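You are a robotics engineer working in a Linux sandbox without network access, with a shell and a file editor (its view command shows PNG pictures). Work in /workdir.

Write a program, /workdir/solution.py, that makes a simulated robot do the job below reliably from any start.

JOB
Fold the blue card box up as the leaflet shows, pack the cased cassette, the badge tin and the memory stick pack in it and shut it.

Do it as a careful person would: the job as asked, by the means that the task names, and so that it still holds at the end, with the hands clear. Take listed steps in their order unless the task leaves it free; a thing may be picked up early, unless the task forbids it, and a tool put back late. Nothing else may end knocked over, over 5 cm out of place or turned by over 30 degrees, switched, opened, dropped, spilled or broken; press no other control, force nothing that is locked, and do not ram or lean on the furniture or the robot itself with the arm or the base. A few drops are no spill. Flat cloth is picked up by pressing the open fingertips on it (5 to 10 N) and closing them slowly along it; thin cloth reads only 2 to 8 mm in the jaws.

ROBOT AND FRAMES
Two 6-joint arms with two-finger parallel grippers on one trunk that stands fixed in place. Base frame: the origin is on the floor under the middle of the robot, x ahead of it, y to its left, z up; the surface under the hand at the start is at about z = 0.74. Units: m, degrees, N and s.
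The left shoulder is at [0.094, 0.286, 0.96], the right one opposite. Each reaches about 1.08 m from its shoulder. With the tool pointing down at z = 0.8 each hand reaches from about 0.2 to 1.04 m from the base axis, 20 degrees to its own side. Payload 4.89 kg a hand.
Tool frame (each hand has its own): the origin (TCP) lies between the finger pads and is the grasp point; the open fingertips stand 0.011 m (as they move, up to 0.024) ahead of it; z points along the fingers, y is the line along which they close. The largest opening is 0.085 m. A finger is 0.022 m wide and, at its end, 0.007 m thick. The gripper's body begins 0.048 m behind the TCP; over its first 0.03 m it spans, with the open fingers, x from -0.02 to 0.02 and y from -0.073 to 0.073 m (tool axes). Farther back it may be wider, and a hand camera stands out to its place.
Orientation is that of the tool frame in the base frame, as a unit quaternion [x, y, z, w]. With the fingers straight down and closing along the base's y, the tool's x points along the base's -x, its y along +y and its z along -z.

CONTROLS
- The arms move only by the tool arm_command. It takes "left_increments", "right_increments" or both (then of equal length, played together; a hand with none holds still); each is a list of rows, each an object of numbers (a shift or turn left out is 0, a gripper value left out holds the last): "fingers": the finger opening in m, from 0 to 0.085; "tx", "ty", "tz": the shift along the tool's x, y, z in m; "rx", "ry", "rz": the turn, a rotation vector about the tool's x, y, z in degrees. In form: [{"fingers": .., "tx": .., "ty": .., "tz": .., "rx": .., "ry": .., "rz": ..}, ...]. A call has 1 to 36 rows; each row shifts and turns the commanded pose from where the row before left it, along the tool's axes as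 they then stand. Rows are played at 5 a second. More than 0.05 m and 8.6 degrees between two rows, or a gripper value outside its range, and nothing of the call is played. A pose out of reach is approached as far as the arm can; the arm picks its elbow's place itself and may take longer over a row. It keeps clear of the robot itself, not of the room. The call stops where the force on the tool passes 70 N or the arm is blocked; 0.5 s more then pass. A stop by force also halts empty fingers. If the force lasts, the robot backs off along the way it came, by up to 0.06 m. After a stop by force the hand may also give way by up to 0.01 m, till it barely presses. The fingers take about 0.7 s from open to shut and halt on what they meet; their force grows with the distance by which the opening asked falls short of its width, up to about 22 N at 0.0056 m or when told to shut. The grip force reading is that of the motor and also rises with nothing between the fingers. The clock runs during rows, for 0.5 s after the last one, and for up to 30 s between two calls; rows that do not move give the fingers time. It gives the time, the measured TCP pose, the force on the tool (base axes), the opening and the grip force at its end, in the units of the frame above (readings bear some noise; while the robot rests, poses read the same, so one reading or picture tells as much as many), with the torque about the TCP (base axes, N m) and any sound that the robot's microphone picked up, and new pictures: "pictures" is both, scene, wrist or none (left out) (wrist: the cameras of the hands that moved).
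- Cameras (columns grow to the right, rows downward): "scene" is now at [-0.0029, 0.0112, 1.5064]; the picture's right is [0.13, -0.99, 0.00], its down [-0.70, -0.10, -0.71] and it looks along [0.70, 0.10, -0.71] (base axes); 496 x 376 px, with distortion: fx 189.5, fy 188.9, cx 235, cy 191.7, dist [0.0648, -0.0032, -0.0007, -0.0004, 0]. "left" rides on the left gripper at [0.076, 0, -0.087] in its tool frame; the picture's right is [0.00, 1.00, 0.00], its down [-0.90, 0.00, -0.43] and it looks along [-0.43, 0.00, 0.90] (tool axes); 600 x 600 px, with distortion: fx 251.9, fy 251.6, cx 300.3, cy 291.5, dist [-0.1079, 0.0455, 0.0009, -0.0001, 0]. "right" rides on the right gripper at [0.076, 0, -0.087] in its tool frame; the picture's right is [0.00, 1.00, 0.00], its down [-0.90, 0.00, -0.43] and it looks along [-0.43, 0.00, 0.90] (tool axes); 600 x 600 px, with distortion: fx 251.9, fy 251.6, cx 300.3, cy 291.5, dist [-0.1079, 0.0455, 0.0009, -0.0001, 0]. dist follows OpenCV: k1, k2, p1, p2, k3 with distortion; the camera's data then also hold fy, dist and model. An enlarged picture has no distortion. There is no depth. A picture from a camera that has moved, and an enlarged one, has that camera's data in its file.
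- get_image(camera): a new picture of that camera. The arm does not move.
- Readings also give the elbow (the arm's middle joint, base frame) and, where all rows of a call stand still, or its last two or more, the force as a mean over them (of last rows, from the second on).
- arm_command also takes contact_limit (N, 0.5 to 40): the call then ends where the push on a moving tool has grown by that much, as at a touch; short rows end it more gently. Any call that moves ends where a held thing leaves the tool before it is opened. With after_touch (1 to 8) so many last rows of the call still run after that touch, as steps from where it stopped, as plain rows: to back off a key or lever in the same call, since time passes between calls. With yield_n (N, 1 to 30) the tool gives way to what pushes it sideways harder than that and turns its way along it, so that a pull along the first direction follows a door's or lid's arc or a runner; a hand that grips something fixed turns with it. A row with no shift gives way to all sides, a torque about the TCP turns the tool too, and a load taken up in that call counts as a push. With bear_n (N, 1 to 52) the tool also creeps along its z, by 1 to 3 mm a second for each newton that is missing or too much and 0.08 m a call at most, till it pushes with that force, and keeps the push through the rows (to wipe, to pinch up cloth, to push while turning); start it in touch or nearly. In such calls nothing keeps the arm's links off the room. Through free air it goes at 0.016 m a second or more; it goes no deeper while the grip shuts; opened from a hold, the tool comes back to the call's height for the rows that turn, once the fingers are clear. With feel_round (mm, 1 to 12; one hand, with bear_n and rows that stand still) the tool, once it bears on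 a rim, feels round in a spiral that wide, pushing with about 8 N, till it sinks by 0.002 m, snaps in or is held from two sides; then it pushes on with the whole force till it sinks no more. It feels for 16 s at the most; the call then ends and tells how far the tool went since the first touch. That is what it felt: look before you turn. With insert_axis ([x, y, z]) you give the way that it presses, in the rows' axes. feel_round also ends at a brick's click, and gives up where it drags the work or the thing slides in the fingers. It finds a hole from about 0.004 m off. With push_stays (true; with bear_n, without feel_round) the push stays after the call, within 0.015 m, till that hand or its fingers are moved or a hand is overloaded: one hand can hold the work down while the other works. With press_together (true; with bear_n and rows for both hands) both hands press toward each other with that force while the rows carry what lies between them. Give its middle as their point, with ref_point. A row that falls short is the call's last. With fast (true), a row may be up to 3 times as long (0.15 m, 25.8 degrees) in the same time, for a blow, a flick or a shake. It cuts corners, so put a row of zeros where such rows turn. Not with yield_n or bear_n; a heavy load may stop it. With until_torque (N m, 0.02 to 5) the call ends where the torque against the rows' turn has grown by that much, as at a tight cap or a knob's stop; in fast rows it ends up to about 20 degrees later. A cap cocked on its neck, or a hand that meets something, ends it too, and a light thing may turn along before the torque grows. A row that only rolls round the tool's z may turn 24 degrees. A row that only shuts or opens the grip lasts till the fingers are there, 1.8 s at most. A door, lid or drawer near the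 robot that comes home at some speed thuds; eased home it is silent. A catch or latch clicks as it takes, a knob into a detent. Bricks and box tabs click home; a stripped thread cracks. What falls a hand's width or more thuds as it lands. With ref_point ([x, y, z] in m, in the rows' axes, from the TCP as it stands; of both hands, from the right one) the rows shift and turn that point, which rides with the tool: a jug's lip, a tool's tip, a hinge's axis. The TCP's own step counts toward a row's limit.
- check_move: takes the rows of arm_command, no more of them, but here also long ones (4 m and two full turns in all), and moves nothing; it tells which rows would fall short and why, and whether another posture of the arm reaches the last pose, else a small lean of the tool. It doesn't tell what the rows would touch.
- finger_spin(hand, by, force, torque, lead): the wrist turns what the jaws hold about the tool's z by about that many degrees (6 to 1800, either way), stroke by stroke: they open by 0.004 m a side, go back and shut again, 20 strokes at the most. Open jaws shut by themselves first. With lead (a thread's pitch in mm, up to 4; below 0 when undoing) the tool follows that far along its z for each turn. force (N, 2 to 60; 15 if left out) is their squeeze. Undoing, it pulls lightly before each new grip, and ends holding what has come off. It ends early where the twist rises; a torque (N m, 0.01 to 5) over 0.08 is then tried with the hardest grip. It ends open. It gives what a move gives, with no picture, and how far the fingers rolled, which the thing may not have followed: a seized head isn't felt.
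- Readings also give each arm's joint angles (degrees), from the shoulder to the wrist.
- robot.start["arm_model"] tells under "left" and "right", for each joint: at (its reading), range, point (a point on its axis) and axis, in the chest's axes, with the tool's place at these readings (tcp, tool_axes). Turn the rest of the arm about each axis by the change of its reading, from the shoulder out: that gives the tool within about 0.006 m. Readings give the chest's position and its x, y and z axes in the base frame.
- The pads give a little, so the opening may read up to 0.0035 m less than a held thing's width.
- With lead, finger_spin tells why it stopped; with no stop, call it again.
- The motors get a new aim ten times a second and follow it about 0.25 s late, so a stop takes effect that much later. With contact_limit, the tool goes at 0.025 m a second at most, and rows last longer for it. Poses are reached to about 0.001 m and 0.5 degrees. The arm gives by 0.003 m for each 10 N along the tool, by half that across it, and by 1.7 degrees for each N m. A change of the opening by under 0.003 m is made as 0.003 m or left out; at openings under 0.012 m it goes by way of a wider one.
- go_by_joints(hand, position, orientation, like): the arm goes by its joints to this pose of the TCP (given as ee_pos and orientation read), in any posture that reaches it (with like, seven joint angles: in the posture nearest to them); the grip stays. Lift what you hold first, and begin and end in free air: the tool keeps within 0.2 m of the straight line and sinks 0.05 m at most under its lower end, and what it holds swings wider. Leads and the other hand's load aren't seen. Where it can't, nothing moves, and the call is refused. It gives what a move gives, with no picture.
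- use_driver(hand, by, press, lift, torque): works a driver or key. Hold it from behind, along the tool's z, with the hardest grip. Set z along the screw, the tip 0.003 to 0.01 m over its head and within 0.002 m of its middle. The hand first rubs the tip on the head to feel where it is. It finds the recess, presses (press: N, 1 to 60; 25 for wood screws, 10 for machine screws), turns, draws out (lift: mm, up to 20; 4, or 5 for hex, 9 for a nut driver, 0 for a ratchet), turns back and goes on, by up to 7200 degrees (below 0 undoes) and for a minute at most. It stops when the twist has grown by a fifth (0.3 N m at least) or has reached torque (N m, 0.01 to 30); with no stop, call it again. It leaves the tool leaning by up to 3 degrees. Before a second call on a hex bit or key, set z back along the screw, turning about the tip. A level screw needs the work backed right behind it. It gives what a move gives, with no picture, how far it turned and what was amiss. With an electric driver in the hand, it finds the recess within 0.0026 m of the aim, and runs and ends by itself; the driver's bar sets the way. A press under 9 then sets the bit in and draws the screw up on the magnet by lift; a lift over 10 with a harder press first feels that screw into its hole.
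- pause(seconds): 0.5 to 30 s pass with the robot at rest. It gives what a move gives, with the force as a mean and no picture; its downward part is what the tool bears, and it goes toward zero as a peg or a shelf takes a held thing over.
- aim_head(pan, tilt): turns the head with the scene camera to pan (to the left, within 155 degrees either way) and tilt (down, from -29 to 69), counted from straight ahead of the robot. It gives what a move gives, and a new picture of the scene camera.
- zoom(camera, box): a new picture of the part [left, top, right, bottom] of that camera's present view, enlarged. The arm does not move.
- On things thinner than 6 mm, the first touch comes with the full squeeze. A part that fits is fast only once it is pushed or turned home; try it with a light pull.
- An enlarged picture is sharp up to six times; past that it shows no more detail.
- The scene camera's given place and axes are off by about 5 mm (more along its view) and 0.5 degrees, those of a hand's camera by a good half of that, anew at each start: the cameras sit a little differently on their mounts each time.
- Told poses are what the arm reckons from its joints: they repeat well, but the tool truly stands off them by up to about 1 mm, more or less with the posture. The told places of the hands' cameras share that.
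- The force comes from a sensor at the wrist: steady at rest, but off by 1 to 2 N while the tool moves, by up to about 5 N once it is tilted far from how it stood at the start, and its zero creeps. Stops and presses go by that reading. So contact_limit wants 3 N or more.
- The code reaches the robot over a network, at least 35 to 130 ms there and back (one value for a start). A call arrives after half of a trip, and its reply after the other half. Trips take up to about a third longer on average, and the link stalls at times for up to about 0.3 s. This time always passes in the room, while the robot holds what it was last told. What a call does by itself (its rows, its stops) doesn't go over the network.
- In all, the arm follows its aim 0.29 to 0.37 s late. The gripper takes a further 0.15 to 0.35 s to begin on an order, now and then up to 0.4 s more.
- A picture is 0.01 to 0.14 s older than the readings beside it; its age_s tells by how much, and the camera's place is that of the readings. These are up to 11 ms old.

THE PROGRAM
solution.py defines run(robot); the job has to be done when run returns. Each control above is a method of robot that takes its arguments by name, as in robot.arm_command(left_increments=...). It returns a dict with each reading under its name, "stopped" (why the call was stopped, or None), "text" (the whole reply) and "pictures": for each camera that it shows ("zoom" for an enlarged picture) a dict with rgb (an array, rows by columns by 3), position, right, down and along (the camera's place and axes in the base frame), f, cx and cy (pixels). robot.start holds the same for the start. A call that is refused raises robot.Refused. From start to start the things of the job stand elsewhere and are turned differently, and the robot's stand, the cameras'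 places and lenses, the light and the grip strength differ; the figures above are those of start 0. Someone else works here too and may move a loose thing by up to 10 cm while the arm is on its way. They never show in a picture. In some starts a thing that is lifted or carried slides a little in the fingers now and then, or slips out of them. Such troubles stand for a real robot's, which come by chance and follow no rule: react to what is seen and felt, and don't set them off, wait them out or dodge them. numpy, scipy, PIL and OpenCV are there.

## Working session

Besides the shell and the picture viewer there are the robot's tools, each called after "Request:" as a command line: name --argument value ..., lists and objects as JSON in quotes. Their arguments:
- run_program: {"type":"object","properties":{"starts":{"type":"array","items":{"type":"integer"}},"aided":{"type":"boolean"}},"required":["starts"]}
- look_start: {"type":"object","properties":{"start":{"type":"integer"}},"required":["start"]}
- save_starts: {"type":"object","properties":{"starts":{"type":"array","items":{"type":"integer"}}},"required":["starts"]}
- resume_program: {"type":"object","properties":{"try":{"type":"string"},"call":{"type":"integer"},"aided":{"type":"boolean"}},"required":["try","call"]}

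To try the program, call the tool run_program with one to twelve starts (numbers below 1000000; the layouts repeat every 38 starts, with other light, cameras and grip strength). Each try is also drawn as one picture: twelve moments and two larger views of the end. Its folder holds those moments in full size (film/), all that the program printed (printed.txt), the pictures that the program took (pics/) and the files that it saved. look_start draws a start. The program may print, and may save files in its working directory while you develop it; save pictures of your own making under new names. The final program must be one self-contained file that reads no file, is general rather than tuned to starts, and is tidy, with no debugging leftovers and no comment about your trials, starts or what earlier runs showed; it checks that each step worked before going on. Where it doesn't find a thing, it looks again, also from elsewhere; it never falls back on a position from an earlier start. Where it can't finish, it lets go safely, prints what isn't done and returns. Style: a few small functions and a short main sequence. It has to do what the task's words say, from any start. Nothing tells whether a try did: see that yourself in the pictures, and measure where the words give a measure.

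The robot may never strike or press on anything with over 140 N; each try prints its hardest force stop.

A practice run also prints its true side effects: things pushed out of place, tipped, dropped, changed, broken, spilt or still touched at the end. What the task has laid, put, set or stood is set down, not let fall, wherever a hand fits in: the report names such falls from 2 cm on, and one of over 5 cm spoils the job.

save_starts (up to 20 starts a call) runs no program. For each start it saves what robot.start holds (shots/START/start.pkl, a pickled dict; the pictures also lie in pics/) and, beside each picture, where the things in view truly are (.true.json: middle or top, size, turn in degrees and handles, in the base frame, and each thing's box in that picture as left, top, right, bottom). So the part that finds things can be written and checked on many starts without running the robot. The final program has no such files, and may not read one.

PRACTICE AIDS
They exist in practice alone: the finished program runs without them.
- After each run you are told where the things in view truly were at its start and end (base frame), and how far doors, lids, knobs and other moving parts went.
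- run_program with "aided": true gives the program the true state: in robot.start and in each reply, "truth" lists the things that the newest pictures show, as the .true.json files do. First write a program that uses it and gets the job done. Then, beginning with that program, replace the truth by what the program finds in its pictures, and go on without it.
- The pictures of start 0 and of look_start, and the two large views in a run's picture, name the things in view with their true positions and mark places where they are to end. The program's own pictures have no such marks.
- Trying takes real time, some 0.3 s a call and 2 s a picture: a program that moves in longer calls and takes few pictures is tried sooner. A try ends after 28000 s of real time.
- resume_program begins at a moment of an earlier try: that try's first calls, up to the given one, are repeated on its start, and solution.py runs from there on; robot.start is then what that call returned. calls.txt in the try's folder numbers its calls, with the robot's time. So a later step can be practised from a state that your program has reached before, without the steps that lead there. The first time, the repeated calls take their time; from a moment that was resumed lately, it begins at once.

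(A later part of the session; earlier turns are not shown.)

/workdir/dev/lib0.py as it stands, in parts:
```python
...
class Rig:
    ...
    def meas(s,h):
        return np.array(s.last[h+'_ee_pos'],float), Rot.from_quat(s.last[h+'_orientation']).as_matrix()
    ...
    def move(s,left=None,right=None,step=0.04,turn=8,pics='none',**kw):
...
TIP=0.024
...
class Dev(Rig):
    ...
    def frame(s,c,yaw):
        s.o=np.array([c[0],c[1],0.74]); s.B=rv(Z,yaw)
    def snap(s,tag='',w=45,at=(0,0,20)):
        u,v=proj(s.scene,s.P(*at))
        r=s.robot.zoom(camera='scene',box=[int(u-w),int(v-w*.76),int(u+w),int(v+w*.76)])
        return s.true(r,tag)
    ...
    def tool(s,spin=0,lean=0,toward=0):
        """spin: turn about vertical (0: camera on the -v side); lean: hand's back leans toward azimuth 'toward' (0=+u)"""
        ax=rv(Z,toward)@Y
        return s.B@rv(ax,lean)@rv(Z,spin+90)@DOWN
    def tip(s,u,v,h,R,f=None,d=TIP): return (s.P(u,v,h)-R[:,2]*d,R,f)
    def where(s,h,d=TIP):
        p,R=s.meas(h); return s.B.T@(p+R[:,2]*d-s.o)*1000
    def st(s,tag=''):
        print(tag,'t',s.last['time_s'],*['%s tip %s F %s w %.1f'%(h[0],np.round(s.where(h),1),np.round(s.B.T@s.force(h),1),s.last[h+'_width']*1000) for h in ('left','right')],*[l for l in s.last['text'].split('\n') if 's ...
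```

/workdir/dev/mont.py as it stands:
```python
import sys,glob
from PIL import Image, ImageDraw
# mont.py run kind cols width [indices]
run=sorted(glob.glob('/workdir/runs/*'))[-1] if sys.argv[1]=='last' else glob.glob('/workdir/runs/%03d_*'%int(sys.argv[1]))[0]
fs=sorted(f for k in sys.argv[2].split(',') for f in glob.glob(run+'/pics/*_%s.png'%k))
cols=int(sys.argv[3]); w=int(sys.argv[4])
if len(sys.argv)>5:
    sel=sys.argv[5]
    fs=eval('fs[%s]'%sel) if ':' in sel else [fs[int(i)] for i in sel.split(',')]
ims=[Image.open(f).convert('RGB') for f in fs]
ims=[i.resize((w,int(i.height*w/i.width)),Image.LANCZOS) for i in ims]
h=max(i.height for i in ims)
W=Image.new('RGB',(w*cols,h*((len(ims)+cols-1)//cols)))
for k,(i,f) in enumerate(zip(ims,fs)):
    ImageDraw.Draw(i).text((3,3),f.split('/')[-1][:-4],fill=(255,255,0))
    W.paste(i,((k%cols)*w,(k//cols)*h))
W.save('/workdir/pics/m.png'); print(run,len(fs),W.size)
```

View /workdir/pics/m.png

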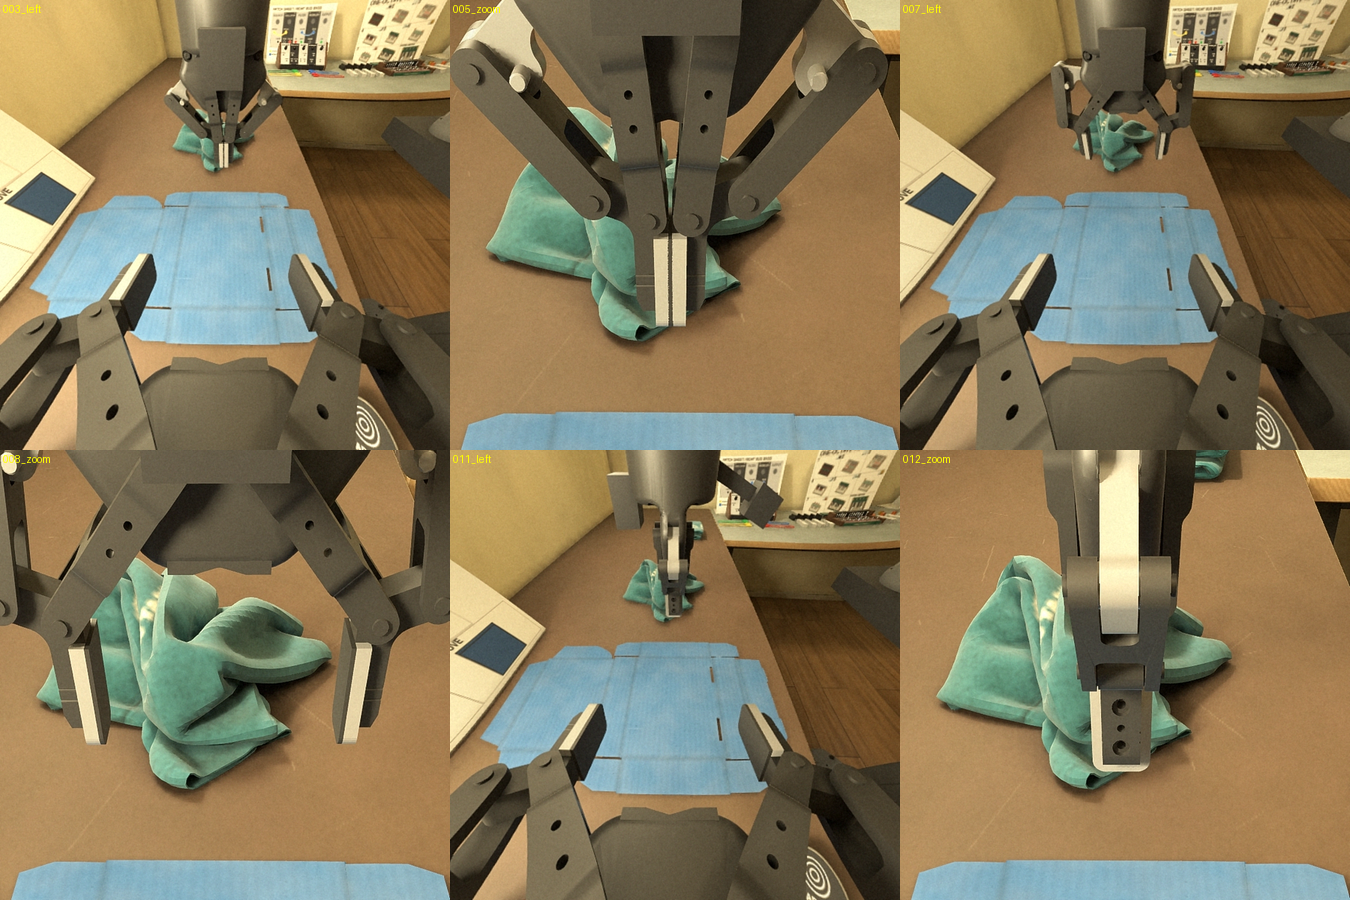

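```bash
cd /workdir/dev; cat > e4.py <<'EOF'
def run(robot):
    g=Dev(robot)
    RL=g.tool(0,30,180)
    g.move(left=g.tip(-20,0,60,RL,0),right=g.tip(165,0,60,g.tool(0),0))
    g.move(left=g.tip(-20,0,7,RL,0))
    r=robot.arm_command(left_increments=[{}]*5,bear_n=15,push_stays=True,pictures='none'); g.last=r; g.st('bear')
    for name,RR,f,d,du in (('side',g.tool(90),0,TIP,11),('inner',g.tool(0),0.03,0.0225,-15)):
        g.move(right=g.tip(152+du,0,30,RR,f,d)); g.move(right=g.tip(152+du,0,6,RR,f,d)) 
        if name=='inner':
            g.move(right=g.tip(152+du,0,30,RR,0.085,d)); 
            RR=g.tool(0,5,0)
            d=0.011; du=-42.5
            g.move(right=g.tip(152+du,0,12,RR,0.085,d))
        r=g.move(right=g.tip(152+du,0,-8,RR,None,d),step=0.002,contact_limit=3); g.st('touch')
        z0=g.where('right',d)[2]
        g.move(right=g.tip(152+du,0,z0+0.8,RR,None,d)); g.st('rest')
        for u in (146,144,143,142,141,140,139):
            g.move(right=g.tip(u+du,0,z0+0.8,RR,None,d)); g.st(u)
        L=46
        for a in (5,10,20,30,45,60):
            g.move(right=g.tip(139+du-L*(1-np.cos(np.radians(a))),0,z0+.8+L*np.sin(np.radians(min(a,40))),RR,None,d),step=0.004); g.st(a)
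            if a in (10,30,60): g.snap(a,w=30,at=(100,0,20))
        g.move(right=g.tip(130+du,0,70,RR,None,d))
        g.snap('free',w=30,at=(100,0,20))
        if g.T['blue card box right side']['now']>5: break
EOF
cat lib0.py e4.py > ../solution.py
```

```text
(no output)
```

Request:
run_program --starts '[17]' --aided true

```text
start 17: the program ran to its end; ended at 50 s after 50 calls; force stops 0; side effects: set box is still touched; picture: runs/007_start17/film.png
truly, at the start (base frame, m): blue card box middle [0.678, -0.099, 0.741], turned -88.0 degrees; cased cassette middle [0.809, 0.136, 0.775], turned 17.0 degrees; blue card box inside top [0.68, -0.099, 0.743], turned -88.0 degrees; badge tin middle [0.535, 0.109, 0.749], turned 157.0 degrees; memory stick pack middle [0.674, 0.143, 0.748], turned -160.0 degrees; blue card box right front ear middle [0.579, -0.221, 0.741], turned to -0.0 degrees (shut 90.0, open 0.0); cover nut middle [0.704, 0.44, 0.855], turned -90.0 degrees; tape echo mix knob middle [0.65, 0.356, 0.778], turned to 135.0 degrees (shut 0.0, open 270.0); blue card box wall top middle [0.553, -0.103, 0.741], turned to -0.0 degrees (shut 90.0, open 0.0); blue card box front wall middle [0.579, -0.102, 0.741], turned to -0.0 degrees (shut 90.0, open 0.0); blue card box inner wall middle [0.527, -0.103, 0.741], turned to 0.0 degrees (shut 90.0, open 0.0); head cover middle [0.704, 0.44, 0.827], turned -90.0 degrees; blue card box right side middle [0.681, -0.218, 0.741], turned to 0.0 degrees (shut 90.0, open 0.0); tape echo repeat knob middle [0.65, 0.398, 0.778], turned to 135.0 degrees (shut 0.0, open 270.0); tape echo time knob middle [0.65, 0.44, 0.778], turned to 135.0 degrees (shut 0.0, open 270.0); blue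 card box left front ear middle [0.573, 0.017, 0.741], turned to -0.0 degrees (shut 90.0, open 0.0)
truly, at the end (base frame, m): blue card box middle [0.679, -0.102, 0.741], turned -88.0 degrees; cased cassette middle [0.809, 0.136, 0.775], turned 17.0 degrees; blue card box inside top [0.68, -0.101, 0.743], turned -88.0 degrees; badge tin middle [0.535, 0.109, 0.749], turned 157.0 degrees; memory stick pack middle [0.674, 0.143, 0.748], turned -160.0 degrees; blue card box right side middle [0.682, -0.221, 0.741], turned to 0.0 degrees (shut 90.0, open 0.0); blue card box left side middle [0.675, 0.018, 0.742], turned to 0.0 degrees (shut 90.0, open 0.0); blue card box front wall middle [0.579, -0.104, 0.741], turned to 0.0 degrees (shut 90.0, open 0.0); blue card box back wall middle [0.778, -0.099, 0.741], turned to 0.0 degrees (shut 90.0, open 0.0); blue card box right back ear middle [0.781, -0.218, 0.742], turned to 0.1 degrees (shut 90.0, open 0.0); blue card box wall top middle [0.553, -0.105, 0.742], turned to -0.0 degrees (shut 90.0, open 0.0); blue card box right front ear middle [0.58, -0.223, 0.742], turned to 0.0 degrees (shut 90.0, open 0.0); blue card box left back ear middle [0.774, 0.02, 0.742], turned to 0.0 degrees (shut 90.0, open 0.0); blue card box left front ear middle [0.573, 0.015, 0.742], turned to 0.0 degrees (shut 90.0, open 0.0); blue card box inner wall middle [0.528, -0.106, 0.742], turned to -0.0 degrees (shut 90.0, open 0.0); blue card box lid middle [0.872, -0.096, 0.742], turned to -0.0 degrees (shut 90.0, open 0.0)
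truly, parts that move: blue card box right front ear turns from 90 (shut) to 0 (open) degrees: -0 at the start, -0 to -0 on the way, 0 at the end; tape echo mix knob turns from 0 (shut) to 270 (open) degrees: 135 at the start, 135 to 135 on the way, 135 at the end; blue card box wall top turns from 90 (shut) to 0 (open) degrees: -0 at the start, -0 to -0 on the way, -0 at the end; blue card box front wall turns from 90 (shut) to 0 (open) degrees: -0 at the start, -0 to -0 on the way, 0 at the end; blue card box inner wall turns from 90 (shut) to 0 (open) degrees: 0 at the start, 0 to 0 on the way, -0 at the end; blue card box right side turns from 90 (shut) to 0 (open) degrees: 0 at the start, 0 to 8.8 on the way, 0 at the end; tape echo repeat knob turns from 0 (shut) to 270 (open) degrees: 135 at the start, 135 to 135 on the way, 135 at the end; tape echo time knob turns from 0 (shut) to 270 (open) degrees: 135 at the start, 135 to 135 on the way, 135 at the end
] w 0.0
60 t 25.3 l tip [-16.1   0.6   3.7] F [-4.9  0.3 13. ] w 0.0 r tip [127.1  -0.2  30.6] F [-0.1  0.5 -0.2] w 0.0
60 | ([0.679, -0.101, 0.741], -88.0, 0) bw=0 fw=0 iw=0 lbe=0 lfe=0 ls=0 lid=0 rbe=0 rfe=0 rs=0 wt=0
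free | ([0.679, -0.101, 0.741], -88.0, 0) bw=0 fw=0 iw=0 lbe=0 lfe=0 ls=0 lid=0 rbe=0 rfe=0 rs=0 wt=0
   stopped: stopped in row 6 (right hand): the force on the tool changed by as much as was asked; the 
touch t 34.6 l tip [-16.    0.6   3.6] F [-4.1  0.2 14.4] w 0.0 r tip [108.5  -0.1  -9.1] F [-0.1  0.   1.1] w 84.8
rest t 35.5 l tip [-16.    0.6   3.6] F [-4.1 -0.2 14.8] w 0.0 r tip [108.6  -0.   -9. ] F [-0.1 -0.2  1. ] w 84.8
146 t 36.3 l tip [-15.9   0.6   3.6] F [-4.   0.  15.2] w 0.0 r tip [103.1  -0.1  -8.6] F [-0.2 -0.3  0. ] w 84.8
144 t 37.2 l tip [-15.9   0.6   3.6] F [-4.   0.2 14.8] w 0.0 r tip [100.6  -0.3  -8.3] F [-0.  -0.6  0.2] w 84.8
143 t 38.1 l tip [-15.9   0.6   3.6] F [-3.7 -0.1 15. ] w 0.0 r tip [99.9  0.4 -7.9] F [ 0.5 -0.5  0.1] w 85.2
142 t 39.0 l tip [-15.9   0.6   3.6] F [-3.9  0.1 14.5] w 0.0 r tip [99.1  0.4 -7.6] F [ 0.3 -0.3  3.6] w 85.2
141 t 39.9 l tip [-15.9   0.6   3.6] F [-3.7  0.3 14.8] w 0.0 r tip [98.7  0.4 -7. ] F [ 1.9 -0.2  3.6] w 85.2
140 t 40.8 l tip [-15.9   0.6   3.6] F [-4.1  0.3 14.6] w 0.0 r tip [97.7  0.7 -6.8] F [ 2.3 -0.1  5.6] w 85.2
139 t 41.6 l tip [-15.9   0.6   3.6] F [-3.4  0.1 14.6] w 0.0 r tip [96.6  0.7 -6.8] F [ 2.  -0.4  5.6] w 85.2
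5 t 42.7 l tip [-15.9   0.7   3.6] F [-3.9  0.2 14.6] w 0.0 r tip [94.8  0.  -4.6] F [-1.1  0.4  0.7] w 84.8
10 t 43.7 l tip [-15.8   0.7   3.6] F [-3.6  0.3 14.9] w 0.0 r tip [94.9 -0.2 -0.8] F [-0.3  0.3  1. ] w 84.8
10 | ([0.679, -0.101, 0.741], -88.0, 0) bw=0 fw=0 iw=0 lbe=0 lfe=0 ls=0 lid=0 rbe=0 rfe=0 rs=0 wt=0
20 t 45.0 l tip [-15.8   0.7   3.6] F [-3.7 -0.3 14.3] w 0.0 r tip [92.9  0.1  6.9] F [-1.4 -0.5  0.8] w 84.8
30 t 46.3 l tip [-15.8   0.7   3.6] F [-4.3 -0.1 15.2] w 0.0 r tip [89.7 -0.1 14.9] F [-0.8  0.3  0.8] w 84.8
30 | ([0.679, -0.102, 0.741], -88.0, 0) bw=0 fw=0 iw=0 lbe=0 lfe=0 ls=0 lid=0 rbe=0 rfe=0 rs=0 wt=0
45 t 47.6 l tip [-15.8   0.7   3.6] F [-4.3  0.1 14.7] w 0.0 r tip [82.1 -0.5 21. ] F [-0.6 -0.1  0.6] w 84.8
60 t 48.9 l tip [-15.9   0.7   3.7] F [-4.  -0.2 14.6] w 0.0 r tip [72.4 -0.1 21.7] F [-0.1 -0.4  2. ] w 84.8
60 | ([0.679, -0.102, 0.741], -88.0, 0) bw=0 fw=0 iw=0 lbe=0 lfe=0 ls=0 lid=0 rbe=0 rfe=0 rs=0 wt=0
free | ([0.679, -0.102, 0.741], -88.0, 0) bw=0 fw=0 iw=0 lbe=0 lfe=0 ls=0 lid=0 rbe=0 rfe=0 rs=0 wt=0
```

```bash
cd /workdir; head -n 24 runs/007*/printed.txt
```

```text
 | ([0.678, -0.099, 0.741], -88.0, 0) fw=0 iw=0 lfe=0 rfe=0 rs=0 wt=0
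bear t 5.4 l tip [-17.4   0.5   4. ] F [-5.1  0.8 12. ] w 0.0 r tip [164.9  -0.3  60.2] F [-0.6  0.1 -0.2] w 0.0
   stopped: stopped in row 5 (right hand): the force on the tool changed by as much as was asked; the 
touch t 11.0 l tip [-16.2   0.5   3.8] F [-4.5  0.3 14.3] w 0.0 r tip [162.8  -0.5  -0.1] F [ 0.7 -0.2  0.7] w 0.0
rest t 11.9 l tip [-16.2   0.5   3.8] F [-4.4  0.2 14.5] w 0.0 r tip [162.9   0.3   0.4] F [-0.2 -0.2  0.8] w 0.0
146 t 12.7 l tip [-16.2   0.5   3.8] F [-4.1 -0.2 14.7] w 0.0 r tip [157.4  -0.1   0.8] F [0.4 0.7 0.8] w 0.0
144 t 13.6 l tip [-16.2   0.5   3.8] F [-4.2 -0.1 14.4] w 0.0 r tip [155.2  -0.1   1. ] F [-0.4  0.2  1.2] w 0.0
143 t 14.4 l tip [-16.2   0.5   3.8] F [-3.9  0.4 14.5] w 0.0 r tip [154.8  -0.2   0.5] F [ 1.8 -0.1  1.7] w 0.0
142 t 15.3 l tip [-16.2   0.6   3.8] F [-4.3  0.1 15.1] w 0.0 r tip [154.7   0.3   0.6] F [5.2 0.8 0.2] w 0.0
141 t 16.1 l tip [-16.2   0.6   3.8] F [-4.2 -0.2 14.8] w 0.0 r tip [154.8   0.2   0.6] F [5.1 0.8 0.4] w 0.0
140 t 17.0 l tip [-16.2   0.6   3.8] F [-4.1 -0.2 14.8] w 0.0 r tip [154.9   0.1   0.7] F [7.8 0.2 0.5] w 0.0
139 t 17.9 l tip [-16.5   0.6   3.8] F [-5.5  0.2 14.7] w 0.0 r tip [154.4   0.1   0.8] F [9.6 0.1 0.6] w 0.0
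5 t 19.1 l tip [-16.8   0.6   3.8] F [-6.1  0.  14.5] w 0.0 r tip [153.6   0.3   3.6] F [ 9.1  0.1 -0.5] w 0.0
10 t 20.1 l tip [-17.1   0.7   3.4] F [-6.3 -0.4 14.8] w 0.0 r tip [153.1   0.3   7.4] F [ 9.5  1.1 -0.5] w 0.0
10 | ([0.679, -0.101, 0.741], -88.0, 0) bw=0 fw=0 iw=0 lbe=0 lfe=0 ls=0 lid=0 rbe=0 rfe=0 rs=8 wt=0
20 t 21.4 l tip [-16.3   0.6   3.7] F [-5.4  0.5 13.1] w 0.0 r tip [147.4   0.1  16.5] F [-0.7 -0.1  0.5] w 0.0
30 t 22.7 l tip [-16.2   0.6   3.7] F [-5.5  0.2 13. ] w 0.0 r tip [143.8  -0.1  23.2] F [-0.5  0.2  0.6] w 0.0
30 | ([0.679, -0.101, 0.741], -88.0, 0) bw=0 fw=0 iw=0 lbe=0 lfe=0 ls=0 lid=0 rbe=0 rfe=0 rs=0 wt=0
45 t 24.0 l tip [-16.2   0.6   3.7] F [-5.3  0.3 13.5] w 0.0 r tip [136.3   0.1  29.8] F [0.  0.3 0.3] w 0.0
60 t 25.3 l tip [-16.1   0.6   3.7] F [-4.9  0.3 13. ] w 0.0 r tip [127.1  -0.2  30.6] F [-0.1  0.5 -0.2] w 0.0
60 | ([0.679, -0.101, 0.741], -88.0, 0) bw=0 fw=0 iw=0 lbe=0 lfe=0 ls=0 lid=0 rbe=0 rfe=0 rs=0 wt=0
free | ([0.679, -0.101, 0.741], -88.0, 0) bw=0 fw=0 iw=0 lbe=0 lfe=0 ls=0 lid=0 rbe=0 rfe=0 rs=0 wt=0
   stopped: stopped in row 6 (right hand): the force on the tool changed by as much as was asked; the 
touch t 34.6 l tip [-16.    0.6   3.6] F [-4.1  0.2 14.4] w 0.0 r tip [108.5  -0.1  -9.1] F [-0.1  0.   1.1] w 84.8
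```

```bash
cd /workdir/dev; cat >> lib0.py <<'EOF'
    def bear(s,h,n,rows=5):
        s.last=s.robot.arm_command(bear_n=n,push_stays=True,pictures='none',**{h+'_increments':[{}]*rows}); s.cmd[h]=s.meas(h); s.st('bear')
    def ang(s,name):
        t=s.T.get('blue card box '+name); return t['now'] if t else None
EOF
cat > e5.py <<'EOF'
def run(robot):
    g=Dev(robot)
    RL=g.tool(0,30,180); RR=g.tool(90)
    g.move(left=g.tip(-30,0,60,RL,0),right=g.tip(162,0,60,RR,0))
    g.move(left=g.tip(-30,0,7,RL,0),right=g.tip(162,0,5,RR,0))
    r=g.move(right=g.tip(162,0,-8,RR),step=0.002,contact_limit=3); g.st('touch')
    g.bear('left',30)
    z0=g.where('right')[2]
    g.move(right=g.tip(162,0,z0,RR)); g.st('rest')
    g.move(right=g.tip(154,0,z0,RR),step=0.003); g.st('near')
    g.move(right=g.tip(147,0,z0,RR),step=0.002); g.st('push')
    L=46;pre=7
    for a in (4,8,12,16,20,25,30,40,50,60):
        c,s_=np.cos(np.radians(a)),np.sin(np.radians(a))
        p=pre*min(1,(60-a)/30)
        g.move(right=g.tip(108+(L-p)*c,0,z0+(L-p)*s_,RR),step=0.002); g.st(a)
        if a in (8,16,25,40,60): g.snap(a,w=30,at=(100,0,20))
    g.move(right=g.tip(165,0,30,RR),step=0.005)
    g.snap('free',w=30,at=(100,0,20))
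EOF
cat lib0.py e5.py > ../solution.py
```

```text
(no output)
```

Request:
run_program --starts '[17]' --aided true

```text
start 17: the program ran to its end; ended at 26 s after 25 calls; force stops 0; side effects: set box is still touched; picture: runs/008_start17/film.png
truly, at the start (base frame, m): blue card box middle [0.678, -0.099, 0.741], turned -88.0 degrees; cased cassette middle [0.809, 0.136, 0.775], turned 17.0 degrees; blue card box inside top [0.68, -0.099, 0.743], turned -88.0 degrees; badge tin middle [0.535, 0.109, 0.749], turned 157.0 degrees; memory stick pack middle [0.674, 0.143, 0.748], turned -160.0 degrees; blue card box right front ear middle [0.579, -0.221, 0.741], turned to -0.0 degrees (shut 90.0, open 0.0); cover nut middle [0.704, 0.44, 0.855], turned -90.0 degrees; tape echo mix knob middle [0.65, 0.356, 0.778], turned to 135.0 degrees (shut 0.0, open 270.0); blue card box wall top middle [0.553, -0.103, 0.741], turned to -0.0 degrees (shut 90.0, open 0.0); blue card box front wall middle [0.579, -0.102, 0.741], turned to -0.0 degrees (shut 90.0, open 0.0); blue card box inner wall middle [0.527, -0.103, 0.741], turned to 0.0 degrees (shut 90.0, open 0.0); head cover middle [0.704, 0.44, 0.827], turned -90.0 degrees; blue card box right side middle [0.681, -0.218, 0.741], turned to 0.0 degrees (shut 90.0, open 0.0); tape echo repeat knob middle [0.65, 0.398, 0.778], turned to 135.0 degrees (shut 0.0, open 270.0); tape echo time knob middle [0.65, 0.44, 0.778], turned to 135.0 degrees (shut 0.0, open 270.0); blue card box left front ear middle [0.573, 0.017, 0.741], turned to -0.0 degrees (shut 90.0, open 0.0)
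truly, at the end (base frame, m): blue card box middle [0.68, -0.103, 0.741], turned -88.0 degrees; cased cassette middle [0.809, 0.136, 0.775], turned 17.0 degrees; blue card box inside top [0.682, -0.103, 0.743], turned -88.0 degrees; badge tin middle [0.535, 0.109, 0.749], turned 157.0 degrees; memory stick pack middle [0.674, 0.143, 0.748], turned -160.0 degrees; blue card box right side middle [0.683, -0.221, 0.749], turned to 18.2 degrees (shut 90.0, open 0.0); blue card box left side middle [0.677, 0.016, 0.741], turned to 0.1 degrees (shut 90.0, open 0.0); blue card box front wall middle [0.581, -0.106, 0.742], turned to 0.0 degrees (shut 90.0, open 0.0); blue card box back wall middle [0.779, -0.1, 0.741], turned to 0.1 degrees (shut 90.0, open 0.0); blue card box right back ear middle [0.782, -0.218, 0.748], turned to 0.1 degrees (shut 90.0, open 0.0); blue card box right front ear middle [0.582, -0.224, 0.749], turned to 0.0 degrees (shut 90.0, open 0.0); blue card box left back ear middle [0.775, 0.018, 0.742], turned to 0.1 degrees (shut 90.0, open 0.0); blue card box left front ear middle [0.575, 0.013, 0.742], turned to 0.0 degrees (shut 90.0, open 0.0); blue card box wall top middle [0.555, -0.107, 0.742], turned to -0.0 degrees (shut 90.0, open 0.0); blue card box inner wall middle [0.53, -0.108, 0.742], turned to -0.0 degrees (shut 90.0, open 0.0); blue card box lid middle [0.873, -0.098, 0.742], turned to -0.1 degrees (shut 90.0, open 0.0)
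truly, parts that move: blue card box right front ear turns from 90 (shut) to 0 (open) degrees: -0 at the start, -0 to -0 on the way, 0 at the end; tape echo mix knob turns from 0 (shut) to 270 (open) degrees: 135 at the start, 135 to 135 on the way, 135 at the end; blue card box wall top turns from 90 (shut) to 0 (open) degrees: -0 at the start, -0 to -0 on the way, -0 at the end; blue card box front wall turns from 90 (shut) to 0 (open) degrees: -0 at the start, -0 to -0 on the way, 0 at the end; blue card box inner wall turns from 90 (shut) to 0 (open) degrees: 0 at the start, 0 to 0 on the way, -0 at the end; blue card box right side turns from 90 (shut) to 0 (open) degrees: 0 at the start, 0 to 40.1 on the way, 18.2 at the end; tape echo repeat knob turns from 0 (shut) to 270 (open) degrees: 135 at the start, 135 to 135 on the way, 135 at the end; tape echo time knob turns from 0 (shut) to 270 (open) degrees: 135 at the start, 135 to 135 on the way, 135 at the end
 | ([0.678, -0.099, 0.741], -88.0, 0) fw=0 iw=0 lfe=0 rfe=0 rs=0 wt=0
   stopped: stopped in row 5 (right hand): the force on the tool changed by as much as was asked; the 
touch t 5.8 l tip [-29.6  -0.3   7.2] F [-0.5  0.8  2. ] w 0.0 r tip [162.1  -0.1  -0.2] F [-0.4  0.3  1.3] w 0.0
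bear t 7.4 l tip [-24.    1.2   3.2] F [-10.1  -1.5  24.7] w 0.0 r tip [162.   -0.4   0.2] F [-0.5  0.4  1. ] w 0.0
rest t 8.3 l tip [-23.9   1.2   3.1] F [-10.9  -2.2  26.7] w 0.0 r tip [161.8  -0.5   0.3] F [-0.3  0.3  0.9] w 0.0
near t 9.6 l tip [-23.8   1.2   3.1] F [-10.9  -2.1  26.7] w 0.0 r tip [156.4  -0.2   0.7] F [3.4 0.7 0.3] w 0.0
push t 11.0 l tip [-24.3   1.4   3. ] F [-14.3  -3.2  27.1] w 0.0 r tip [155.7  -0.1   0.6] F [22.4  0.8  1.2] w 0.0
4 t 12.1 l tip [-24.1   1.5   3. ] F [-14.4  -2.2  27.2] w 0.0 r tip [155.5  -0.2   3.4] F [21.  -0.2  0.5] w 0.0
8 t 13.1 l tip [-24.1   1.5   3. ] F [-14.3  -2.   26.8] w 0.0 r tip [155.1   0.1   5.7] F [20.  -0.5  0.3] w 0.0
8 | ([0.68, -0.102, 0.741], -88.0, 0) bw=0 fw=0 iw=0 lbe=0 lfe=0 ls=0 lid=0 rbe=0 rfe=0 rs=6 wt=0
12 t 14.2 l tip [-24.1   1.5   3. ] F [-14.3  -2.2  26.9] w 0.0 r tip [154.6  -0.1   8.1] F [20.7  0.1  1.4] w 0.0
16 t 15.3 l tip [-24.1   1.6   3. ] F [-14.1  -2.2  26.8] w 0.0 r tip [153.8   0.   11.3] F [20.5 -0.2  0.4] w 0.0
16 | ([0.68, -0.102, 0.741], -88.0, 0) bw=0 fw=0 iw=0 lbe=0 lfe=0 ls=0 lid=0 rbe=0 rfe=0 rs=13 wt=0
20 t 16.4 l tip [-24.1   1.6   3. ] F [-14.   -2.1  27. ] w 0.0 r tip [153.1  -0.1  14.3] F [19.8 -0.3  0.9] w 0.0
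25 t 17.5 l tip [-24.1   1.7   3. ] F [-14.4  -1.7  26.8] w 0.0 r tip [151.4   0.1  18.5] F [20.8 -2.4  4.1] w 0.0
25 | ([0.68, -0.102, 0.741], -88.0, 0) bw=0 fw=0 iw=0 lbe=0 lfe=0 ls=0 lid=0 rbe=0 rfe=0 rs=23 wt=0
30 t 18.6 l tip [-24.1   1.7   3. ] F [-13.9  -1.4  26.3] w 0.0 r tip [149.3   0.2  22.6] F [19.5 -3.3  6.4] w 0.0
40 t 20.1 l tip [-24.1   1.8   3. ] F [-14.   -1.9  26.8] w 0.0 r tip [144.9   0.3  29.4] F [12.4  0.1  5.1] w 0.0
40 | ([0.68, -0.102, 0.741], -88.0, 0) bw=0 fw=0 iw=0 lbe=0 lfe=0 ls=0 lid=0 rbe=0 rfe=0 rs=40 wt=0
50 t 21.6 l tip [-23.3   1.9   3. ] F [-11.   -0.9  26.4] w 0.0 r tip [136.4   0.1  34.1] F [-0.7  0.1  0.3] w 0.0
60 t 23.2 l tip [-23.1   1.9   3. ] F [-10.5  -0.5  26.4] w 0.0 r tip [131.6  -0.4  40.5] F [-0.3  0.1  0.5] w 0.0
60 | ([0.68, -0.103, 0.741], -88.0, 0) bw=0 fw=0 iw=0 lbe=0 lfe=0 ls=0 lid=0 rbe=0 rfe=0 rs=18 wt=0
free | ([0.68, -0.103, 0.741], -88.0, 0) bw=0 fw=0 iw=0 lbe=0 lfe=0 ls=0 lid=0 rbe=0 rfe=0 rs=18 wt=0
```

```bash
cd /workdir/dev; cat > f1.py <<'EOF'
cosd=lambda a:np.cos(np.radians(a)); sind=lambda a:np.sin(np.radians(a))
HAND={1:'right',-1:'left'}
def refit(g):
    b=g.T['blue card box']; g.frame(b['centre'],b['yaw'])
def fold_side(g,s,over=114):
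    W,H=HAND[s],HAND[-s]
    mv=lambda w=None,h=None,**k:g.move(**{W:w,H:h},**k)
    out=0 if s>0 else 180
    RH=g.tool(-90*s,15,out+180); RW=g.tool(90*s)
    mv(g.tip(s*163,0,90,RW,0),g.tip(-s*35,0,90,RH,0.085,0.011))
    mv(g.tip(s*163,0,4,RW,0),g.tip(-s*35,0,10,RH,0.085,0.011))
    mv(g.tip(s*163,0,0,RW),g.tip(-s*35,0,-4,RH,0.085,0.011),step=0.003); g.st('hold')
    L=46;pre=6
    mv(g.tip(s*(107.5+L-pre),0,0,RW),step=0.003); g.st('push')
    mv([g.tip(s*(107.5+(L-pre)*cosd(a)),0,(L-pre)*sind(a),RW) for a in range(3,43,3)]); g.st('lifted')
    mv([g.tip(s*160,0,30,RW)],step=0.01)
    g.snap('stage1',w=30)
    R2=g.tool(90*s,25,out)
    corner=lambda u,z:g.tip(s*(u+10),0,z-4.6,R2)
    mv([corner(146,11)],step=0.01)
    path=[]
    for a in range(20,66,5):
        d=np.interp(a,[20,40,65],[5,5,10])
        path.append(corner(96.5+46*cosd(a)+1.5*sind(a)-d*sind(25),1.5+46*sind(a)-1.5*cosd(a)-d*cosd(25)))
    mv(path); g.st('65'); g.snap('65',w=30)
    arc=lambda a:corner(96.5+36*cosd(a)+1.5*sind(a),1.5+36*sind(a)-1.5*cosd(a))
    mv([arc(a) for a in np.linspace(70,over,9)]); g.st('over'); g.snap('over',w=30)
    mv([arc(a) for a in np.linspace(over,75,5)]); g.st('back'); g.snap('back',w=30)
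    mv(corner(120,90),g.tip(-s*35,0,90,RH,0.085,0.011))
    g.snap('free',w=30); refit(g)
def fold_ears(g,s,over=116):
    W,H=HAND[s],HAND[-s]
    mv=lambda w=None,h=None,**k:g.move(**{W:w,H:h},**k)
    out=0 if s>0 else 180
    RH=g.tool(-90*s,15,out+180); RW=g.tool(90*s,10,out)
    mv(g.tip(s*130,-110,90,RW,0),g.tip(-s*35,0,90,RH,0.085,0.011))
    mv(None,g.tip(-s*35,0,10,RH,0.085,0.011))
    mv(None,g.tip(-s*35,0,1,RH,0.085,0.011),step=0.003); g.st('hold')
    for e in (-1,1):
        def arc(a,z=22):
            d=np.array([-sind(a),cosd(a)]); n=np.array([cosd(a),sind(a)])
            c=np.array([96.5,73.5])+38*d+1.5*n+np.array([11*np.clip(n[0]*5,-1,1),10*np.clip(n[1]*5,-1,1)])
            return g.tip(s*c[0],e*c[1],z,RW)
        mv([arc(-20,70),arc(-20)])
        mv([arc(a) for a in np.linspace(-20,over,18)]); g.st('over'); g.snap('over',w=30)
        mv([arc(a) for a in np.linspace(over,75,4)]+[arc(75,70)]); g.snap('back',w=30)
    mv(g.tip(s*130,0,90,RW),g.tip(-s*35,0,90,RH,0.085,0.011))
    g.snap('free',w=30); refit(g)
EOF
cat > e6.py <<'EOF'
def run(robot):
    g=Dev(robot)
    fold_side(g,1); fold_side(g,-1); fold_ears(g,1); fold_ears(g,-1)
EOF
cat lib0.py f1.py e6.py > ../solution.py
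```

```text
(no output)
```

Request:
run_program --starts '[17]' --aided true

```text
start 17: the program ran to its end; ended at 88 s after 63 calls; force stops 0; side effects: none; picture: runs/009_start17/film.png
truly, at the start (base frame, m): blue card box middle [0.678, -0.099, 0.741], turned -88.0 degrees; cased cassette middle [0.809, 0.136, 0.775], turned 17.0 degrees; blue card box inside top [0.68, -0.099, 0.743], turned -88.0 degrees; badge tin middle [0.535, 0.109, 0.749], turned 157.0 degrees; memory stick pack middle [0.674, 0.143, 0.748], turned -160.0 degrees; blue card box right front ear middle [0.579, -0.221, 0.741], turned to -0.0 degrees (shut 90.0, open 0.0); cover nut middle [0.704, 0.44, 0.855], turned -90.0 degrees; tape echo mix knob middle [0.65, 0.356, 0.778], turned to 135.0 degrees (shut 0.0, open 270.0); blue card box wall top middle [0.553, -0.103, 0.741], turned to -0.0 degrees (shut 90.0, open 0.0); blue card box front wall middle [0.579, -0.102, 0.741], turned to -0.0 degrees (shut 90.0, open 0.0); blue card box inner wall middle [0.527, -0.103, 0.741], turned to 0.0 degrees (shut 90.0, open 0.0); head cover middle [0.704, 0.44, 0.827], turned -90.0 degrees; blue card box right side middle [0.681, -0.218, 0.741], turned to 0.0 degrees (shut 90.0, open 0.0); tape echo repeat knob middle [0.65, 0.398, 0.778], turned to 135.0 degrees (shut 0.0, open 270.0); tape echo time knob middle [0.65, 0.44, 0.778], turned to 135.0 degrees (shut 0.0, open 270.0); blue card box left front ear middle [0.573, 0.017, 0.741], turned to -0.0 degrees (shut 90.0, open 0.0)
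truly, at the end (base frame, m): blue card box middle [0.679, -0.099, 0.741], turned -89.0 degrees; cased cassette middle [0.809, 0.136, 0.775], turned 17.0 degrees; blue card box inside top [0.681, -0.099, 0.743], turned -89.0 degrees; badge tin middle [0.535, 0.109, 0.749], turned 157.0 degrees; memory stick pack middle [0.674, 0.143, 0.748], turned -160.0 degrees; blue card box left side middle [0.676, 0.02, 0.742], turned to 0.0 degrees (shut 90.0, open 0.0); blue card box right side middle [0.682, -0.218, 0.742], turned to 0.0 degrees (shut 90.0, open 0.0); blue card box front wall middle [0.58, -0.102, 0.742], turned to 0.0 degrees (shut 90.0, open 0.0); blue card box back wall middle [0.778, -0.097, 0.742], turned to 0.0 degrees (shut 90.0, open 0.0); blue card box left back ear middle [0.775, 0.022, 0.742], turned to 0.0 degrees (shut 90.0, open 0.0); blue card box left front ear middle [0.574, 0.017, 0.742], turned to 0.0 degrees (shut 90.0, open 0.0); blue card box right back ear middle [0.781, -0.215, 0.742], turned to 0.0 degrees (shut 90.0, open 0.0); blue card box right front ear middle [0.58, -0.221, 0.742], turned to 0.0 degrees (shut 90.0, open 0.0); blue card box wall top middle [0.554, -0.102, 0.742], turned to -0.0 degrees (shut 90.0, open 0.0); blue card box inner wall middle [0.528, -0.103, 0.742], turned to -0.0 degrees (shut 90.0, open 0.0); blue card box lid middle [0.872, -0.094, 0.742], turned to -0.0 degrees (shut 90.0, open 0.0)
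truly, parts that move: blue card box right front ear turns from 90 (shut) to 0 (open) degrees: -0 at the start, -0 to -0 on the way, 0 at the end; tape echo mix knob turns from 0 (shut) to 270 (open) degrees: 135 at the start, 135 to 135 on the way, 135 at the end; blue card box wall top turns from 90 (shut) to 0 (open) degrees: -0 at the start, -0 to -0 on the way, -0 at the end; blue card box front wall turns from 90 (shut) to 0 (open) degrees: -0 at the start, -0 to -0 on the way, 0 at the end; blue card box inner wall turns from 90 (shut) to 0 (open) degrees: 0 at the start, 0 to 0 on the way, -0 at the end; blue card box right side turns from 90 (shut) to 0 (open) degrees: 0 at the start, 0 to 0 on the way, 0 at the end; tape echo repeat knob turns from 0 (shut) to 270 (open) degrees: 135 at the start, 135 to 135 on the way, 135 at the end; tape echo time knob turns from 0 (shut) to 270 (open) degrees: 135 at the start, 135 to 135 on the way, 135 at the end
iw=0 lbe=0 lfe=0 ls=0 lid=0 rbe=0 rfe=0 rs=0 wt=0
65 t 38.4 l tip [-122.5   -0.1   28. ] F [-0.6 -0.1  1.4] w 0.0 r tip [32.4  1.3 -7.5] F [ 2.7 -3.1 19.4] w 85.6
65 | ([0.679, -0.099, 0.741], -89.0, 0) bw=0 fw=0 iw=0 lbe=0 lfe=0 ls=0 lid=0 rbe=0 rfe=0 rs=0 wt=0
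over t 40.9 l tip [-92.7  -0.6  29.2] F [-0.9  0.1  1.1] w 0.0 r tip [32.3  1.3 -7.6] F [ 2.8 -2.9 20. ] w 85.6
over | ([0.679, -0.099, 0.741], -89.0, 0) bw=0 fw=0 iw=0 lbe=0 lfe=0 ls=0 lid=0 rbe=0 rfe=0 rs=0 wt=0
back t 42.8 l tip [-116.6   -0.2   30.5] F [ 0.4 -0.   1.5] w 0.0 r tip [32.3  1.3 -7.6] F [ 2.7 -2.8 19.3] w 85.6
back | ([0.679, -0.099, 0.741], -89.0, 0) bw=0 fw=0 iw=0 lbe=0 lfe=0 ls=0 lid=0 rbe=0 rfe=0 rs=0 wt=0
free | ([0.679, -0.099, 0.741], -89.0, 0) bw=0 fw=0 iw=0 lbe=0 lfe=0 ls=0 lid=0 rbe=0 rfe=0 rs=0 wt=0
hold t 49.0 l tip [-31.3   0.1  -7.6] F [-1.  -2.9 10.1] w 85.6 r tip [ 129.6 -109.9   89.7] F [-0.1 -0.7  1. ] w 0.0
over t 54.5 l tip [-31.2   0.3  -7.6] F [-0.7 -2.1 10.3] w 85.6 r tip [ 50.6 -68.3  21.5] F [-0.2 -0.4  0.5] w 0.0
over | ([0.679, -0.099, 0.741], -89.0, 0) bw=0 fw=0 iw=0 lbe=0 lfe=0 ls=0 lid=0 rbe=0 rfe=0 rs=0 wt=0
back | ([0.679, -0.099, 0.741], -89.0, 0) bw=0 fw=0 iw=0 lbe=0 lfe=0 ls=0 lid=0 rbe=0 rfe=0 rs=0 wt=0
over t 63.0 l tip [-31.2   0.4  -7.6] F [-0.1 -1.6  9.7] w 85.6 r tip [50.2 67.9 22.3] F [ 0.   0.1 -0.2] w 0.0
over | ([0.679, -0.099, 0.741], -89.0, 0) bw=0 fw=0 iw=0 lbe=0 lfe=0 ls=0 lid=0 rbe=0 rlw=0 rs=0 wt=0
back | ([0.679, -0.099, 0.741], -89.0, 0) bw=0 fw=0 iw=0 lbe=0 lfe=0 ls=0 lid=0 rbe=0 rlw=0 rs=0 wt=0
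free | ([0.679, -0.099, 0.742], -89.0, 0) bw=0 fw=0 iw=0 lbe=0 lfe=0 ls=0 lid=0 rbe=0 rfe=0 rs=0 wt=0
hold t 70.8 l tip [-129.9 -110.5   90. ] F [-0.1  0.4  0.6] w 0.0 r tip [31.  -0.1 -7.3] F [-0.3 -3.6 10.8] w 85.6
over t 76.3 l tip [-50.9 -68.3  22.1] F [ 0.1 -0.4  0.5] w 0.0 r tip [31.   0.1 -7.3] F [-0.7 -3.2 10.7] w 85.6
over | ([0.679, -0.099, 0.741], -89.0, 0) bw=0 fw=0 iw=0 lbe=0 lfe=0 ls=0 lid=0 rbe=0 rfe=0 rs=0 wt=0
back | ([0.679, -0.099, 0.741], -89.0, 0) bw=0 fw=0 iw=0 lbe=0 lfe=0 ls=0 lid=0 rbe=0 rfe=0 rs=0 wt=0
over t 84.8 l tip [-50.5  67.9  22.5] F [-0.1 -0.1  0.1] w 0.0 r tip [31.   0.3 -7.4] F [ 0.2 -2.7 10.6] w 85.6
over | ([0.679, -0.099, 0.741], -89.0, 0) bw=0 fw=0 iw=0 lbe=0 llw=0 ls=0 lid=0 rbe=0 rfe=0 rs=0 wt=0
back | ([0.679, -0.099, 0.741], -89.0, 0) bw=0 fw=0 iw=0 lbe=0 llw=0 ls=0 lid=0 rbe=0 rfe=0 rs=0 wt=0
free | ([0.679, -0.099, 0.741], -89.0, 0) bw=0 fw=0 iw=0 lbe=0 lfe=0 ls=0 lid=0 rbe=0 rfe=0 rs=0 wt=0
```

```bash
cd /workdir; head -n 26 runs/009*/printed.txt; python3 dev/mont.py last zoom 5 320
```

```text
 | ([0.678, -0.099, 0.741], -88.0, 0) fw=0 iw=0 lfe=0 rfe=0 rs=0 wt=0
hold t 6.0 l tip [-31.6   0.5  -7.7] F [-2.3 -4.5 18.7] w 85.6 r tip [163.1   0.1  -0.1] F [-0.8  0.   0.5] w 0.0
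push t 7.9 l tip [-31.8   0.5  -7.7] F [-2.6 -2.1 19.2] w 85.6 r tip [152.   -0.2   0.4] F [9.5 0.6 2.9] w 0.0
lifted t 11.4 l tip [-32.6   0.9  -7.9] F [-4.5 -2.4 18.7] w 85.6 r tip [137.    0.3  26.6] F [-0.6  0.5  0.3] w 0.0
stage1 | ([0.678, -0.098, 0.741], -88.0, 0) bw=0 fw=0 iw=0 lbe=0 lfe=0 ls=0 lid=0 rbe=0 rfe=0 rs=0 wt=0
65 t 16.8 l tip [-32.4   1.   -7.9] F [-4.2 -2.5 19.2] w 85.6 r tip [122.4  -0.2  28.8] F [ 0.2 -0.6 -1.1] w 0.0
65 | ([0.678, -0.098, 0.741], -88.0, 0) bw=0 fw=0 iw=0 lbe=0 lfe=0 ls=0 lid=0 rbe=0 rfe=0 rs=0 wt=0
over t 19.3 l tip [-32.4   1.   -7.9] F [-3.8 -2.3 18.8] w 85.6 r tip [92.4 -0.3 30.2] F [ 0.4 -1.1 -0.4] w 0.0
over | ([0.678, -0.098, 0.741], -88.0, 0) bw=0 fw=0 iw=0 lbe=0 lfe=0 ls=0 lid=0 rbe=0 rfe=0 rs=0 wt=0
back t 21.1 l tip [-32.3   1.   -7.9] F [-4.8 -2.5 18.8] w 85.6 r tip [117.2  -0.   31.4] F [-0.3 -1.2 -1.1] w 0.0
back | ([0.678, -0.098, 0.741], -88.0, 0) bw=0 fw=0 iw=0 lbe=0 lfe=0 ls=0 lid=0 rbe=0 rfe=0 rs=0 wt=0
free | ([0.678, -0.098, 0.741], -88.0, 0) bw=0 fw=0 iw=0 lbe=0 lfe=0 ls=0 lid=0 rbe=0 rfe=0 rs=0 wt=0
hold t 26.8 l tip [-163.1   -0.9   -0.1] F [ 0.2 -0.1  0.5] w 0.0 r tip [31.7  1.  -7.9] F [-0.1 -5.5 19.8] w 85.6
push t 28.7 l tip [-151.8   -0.4   -0.1] F [-9.3 -0.6  0.7] w 0.0 r tip [32.1  1.1 -7.9] F [ 1.4 -2.8 19.7] w 85.6
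lifted t 32.1 l tip [-136.6   -0.7   26.4] F [ 0.3 -0.1  0.1] w 0.0 r tip [32.4  1.2 -7.5] F [ 3.3 -3.2 19.7] w 85.6
stage1 | ([0.679, -0.099, 0.741], -89.0, 0) bw=0 fw=0 iw=0 lbe=0 lfe=0 ls=0 lid=0 rbe=0 rfe=0 rs=0 wt=0
65 t 38.4 l tip [-122.5   -0.1   28. ] F [-0.6 -0.1  1.4] w 0.0 r tip [32.4  1.3 -7.5] F [ 2.7 -3.1 19.4] w 85.6
65 | ([0.679, -0.099, 0.741], -89.0, 0) bw=0 fw=0 iw=0 lbe=0 lfe=0 ls=0 lid=0 rbe=0 rfe=0 rs=0 wt=0
over t 40.9 l tip [-92.7  -0.6  29.2] F [-0.9  0.1  1.1] w 0.0 r tip [32.3  1.3 -7.6] F [ 2.8 -2.9 20. ] w 85.6
over | ([0.679, -0.099, 0.741], -89.0, 0) bw=0 fw=0 iw=0 lbe=0 lfe=0 ls=0 lid=0 rbe=0 rfe=0 rs=0 wt=0
back t 42.8 l tip [-116.6   -0.2   30.5] F [ 0.4 -0.   1.5] w 0.0 r tip [32.3  1.3 -7.6] F [ 2.7 -2.8 19.3] w 85.6
back | ([0.679, -0.099, 0.741], -89.0, 0) bw=0 fw=0 iw=0 lbe=0 lfe=0 ls=0 lid=0 rbe=0 rfe=0 rs=0 wt=0
free | ([0.679, -0.099, 0.741], -89.0, 0) bw=0 fw=0 iw=0 lbe=0 lfe=0 ls=0 lid=0 rbe=0 rfe=0 rs=0 wt=0
hold t 49.0 l tip [-31.3   0.1  -7.6] F [-1.  -2.9 10.1] w 85.6 r tip [ 129.6 -109.9   89.7] F [-0.1 -0.7  1. ] w 0.0
over t 54.5 l tip [-31.2   0.3  -7.6] F [-0.7 -2.1 10.3] w 85.6 r tip [ 50.6 -68.3  21.5] F [-0.2 -0.4  0.5] w 0.0
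over | ([0.679, -0.099, 0.741], -89.0, 0) bw=0 fw=0 iw=0 lbe=0 lfe=0 ls=0 lid=0 rbe=0 rfe=0 rs=0 wt=0
/workdir/runs/009_start17 20 (1600, 964)
```

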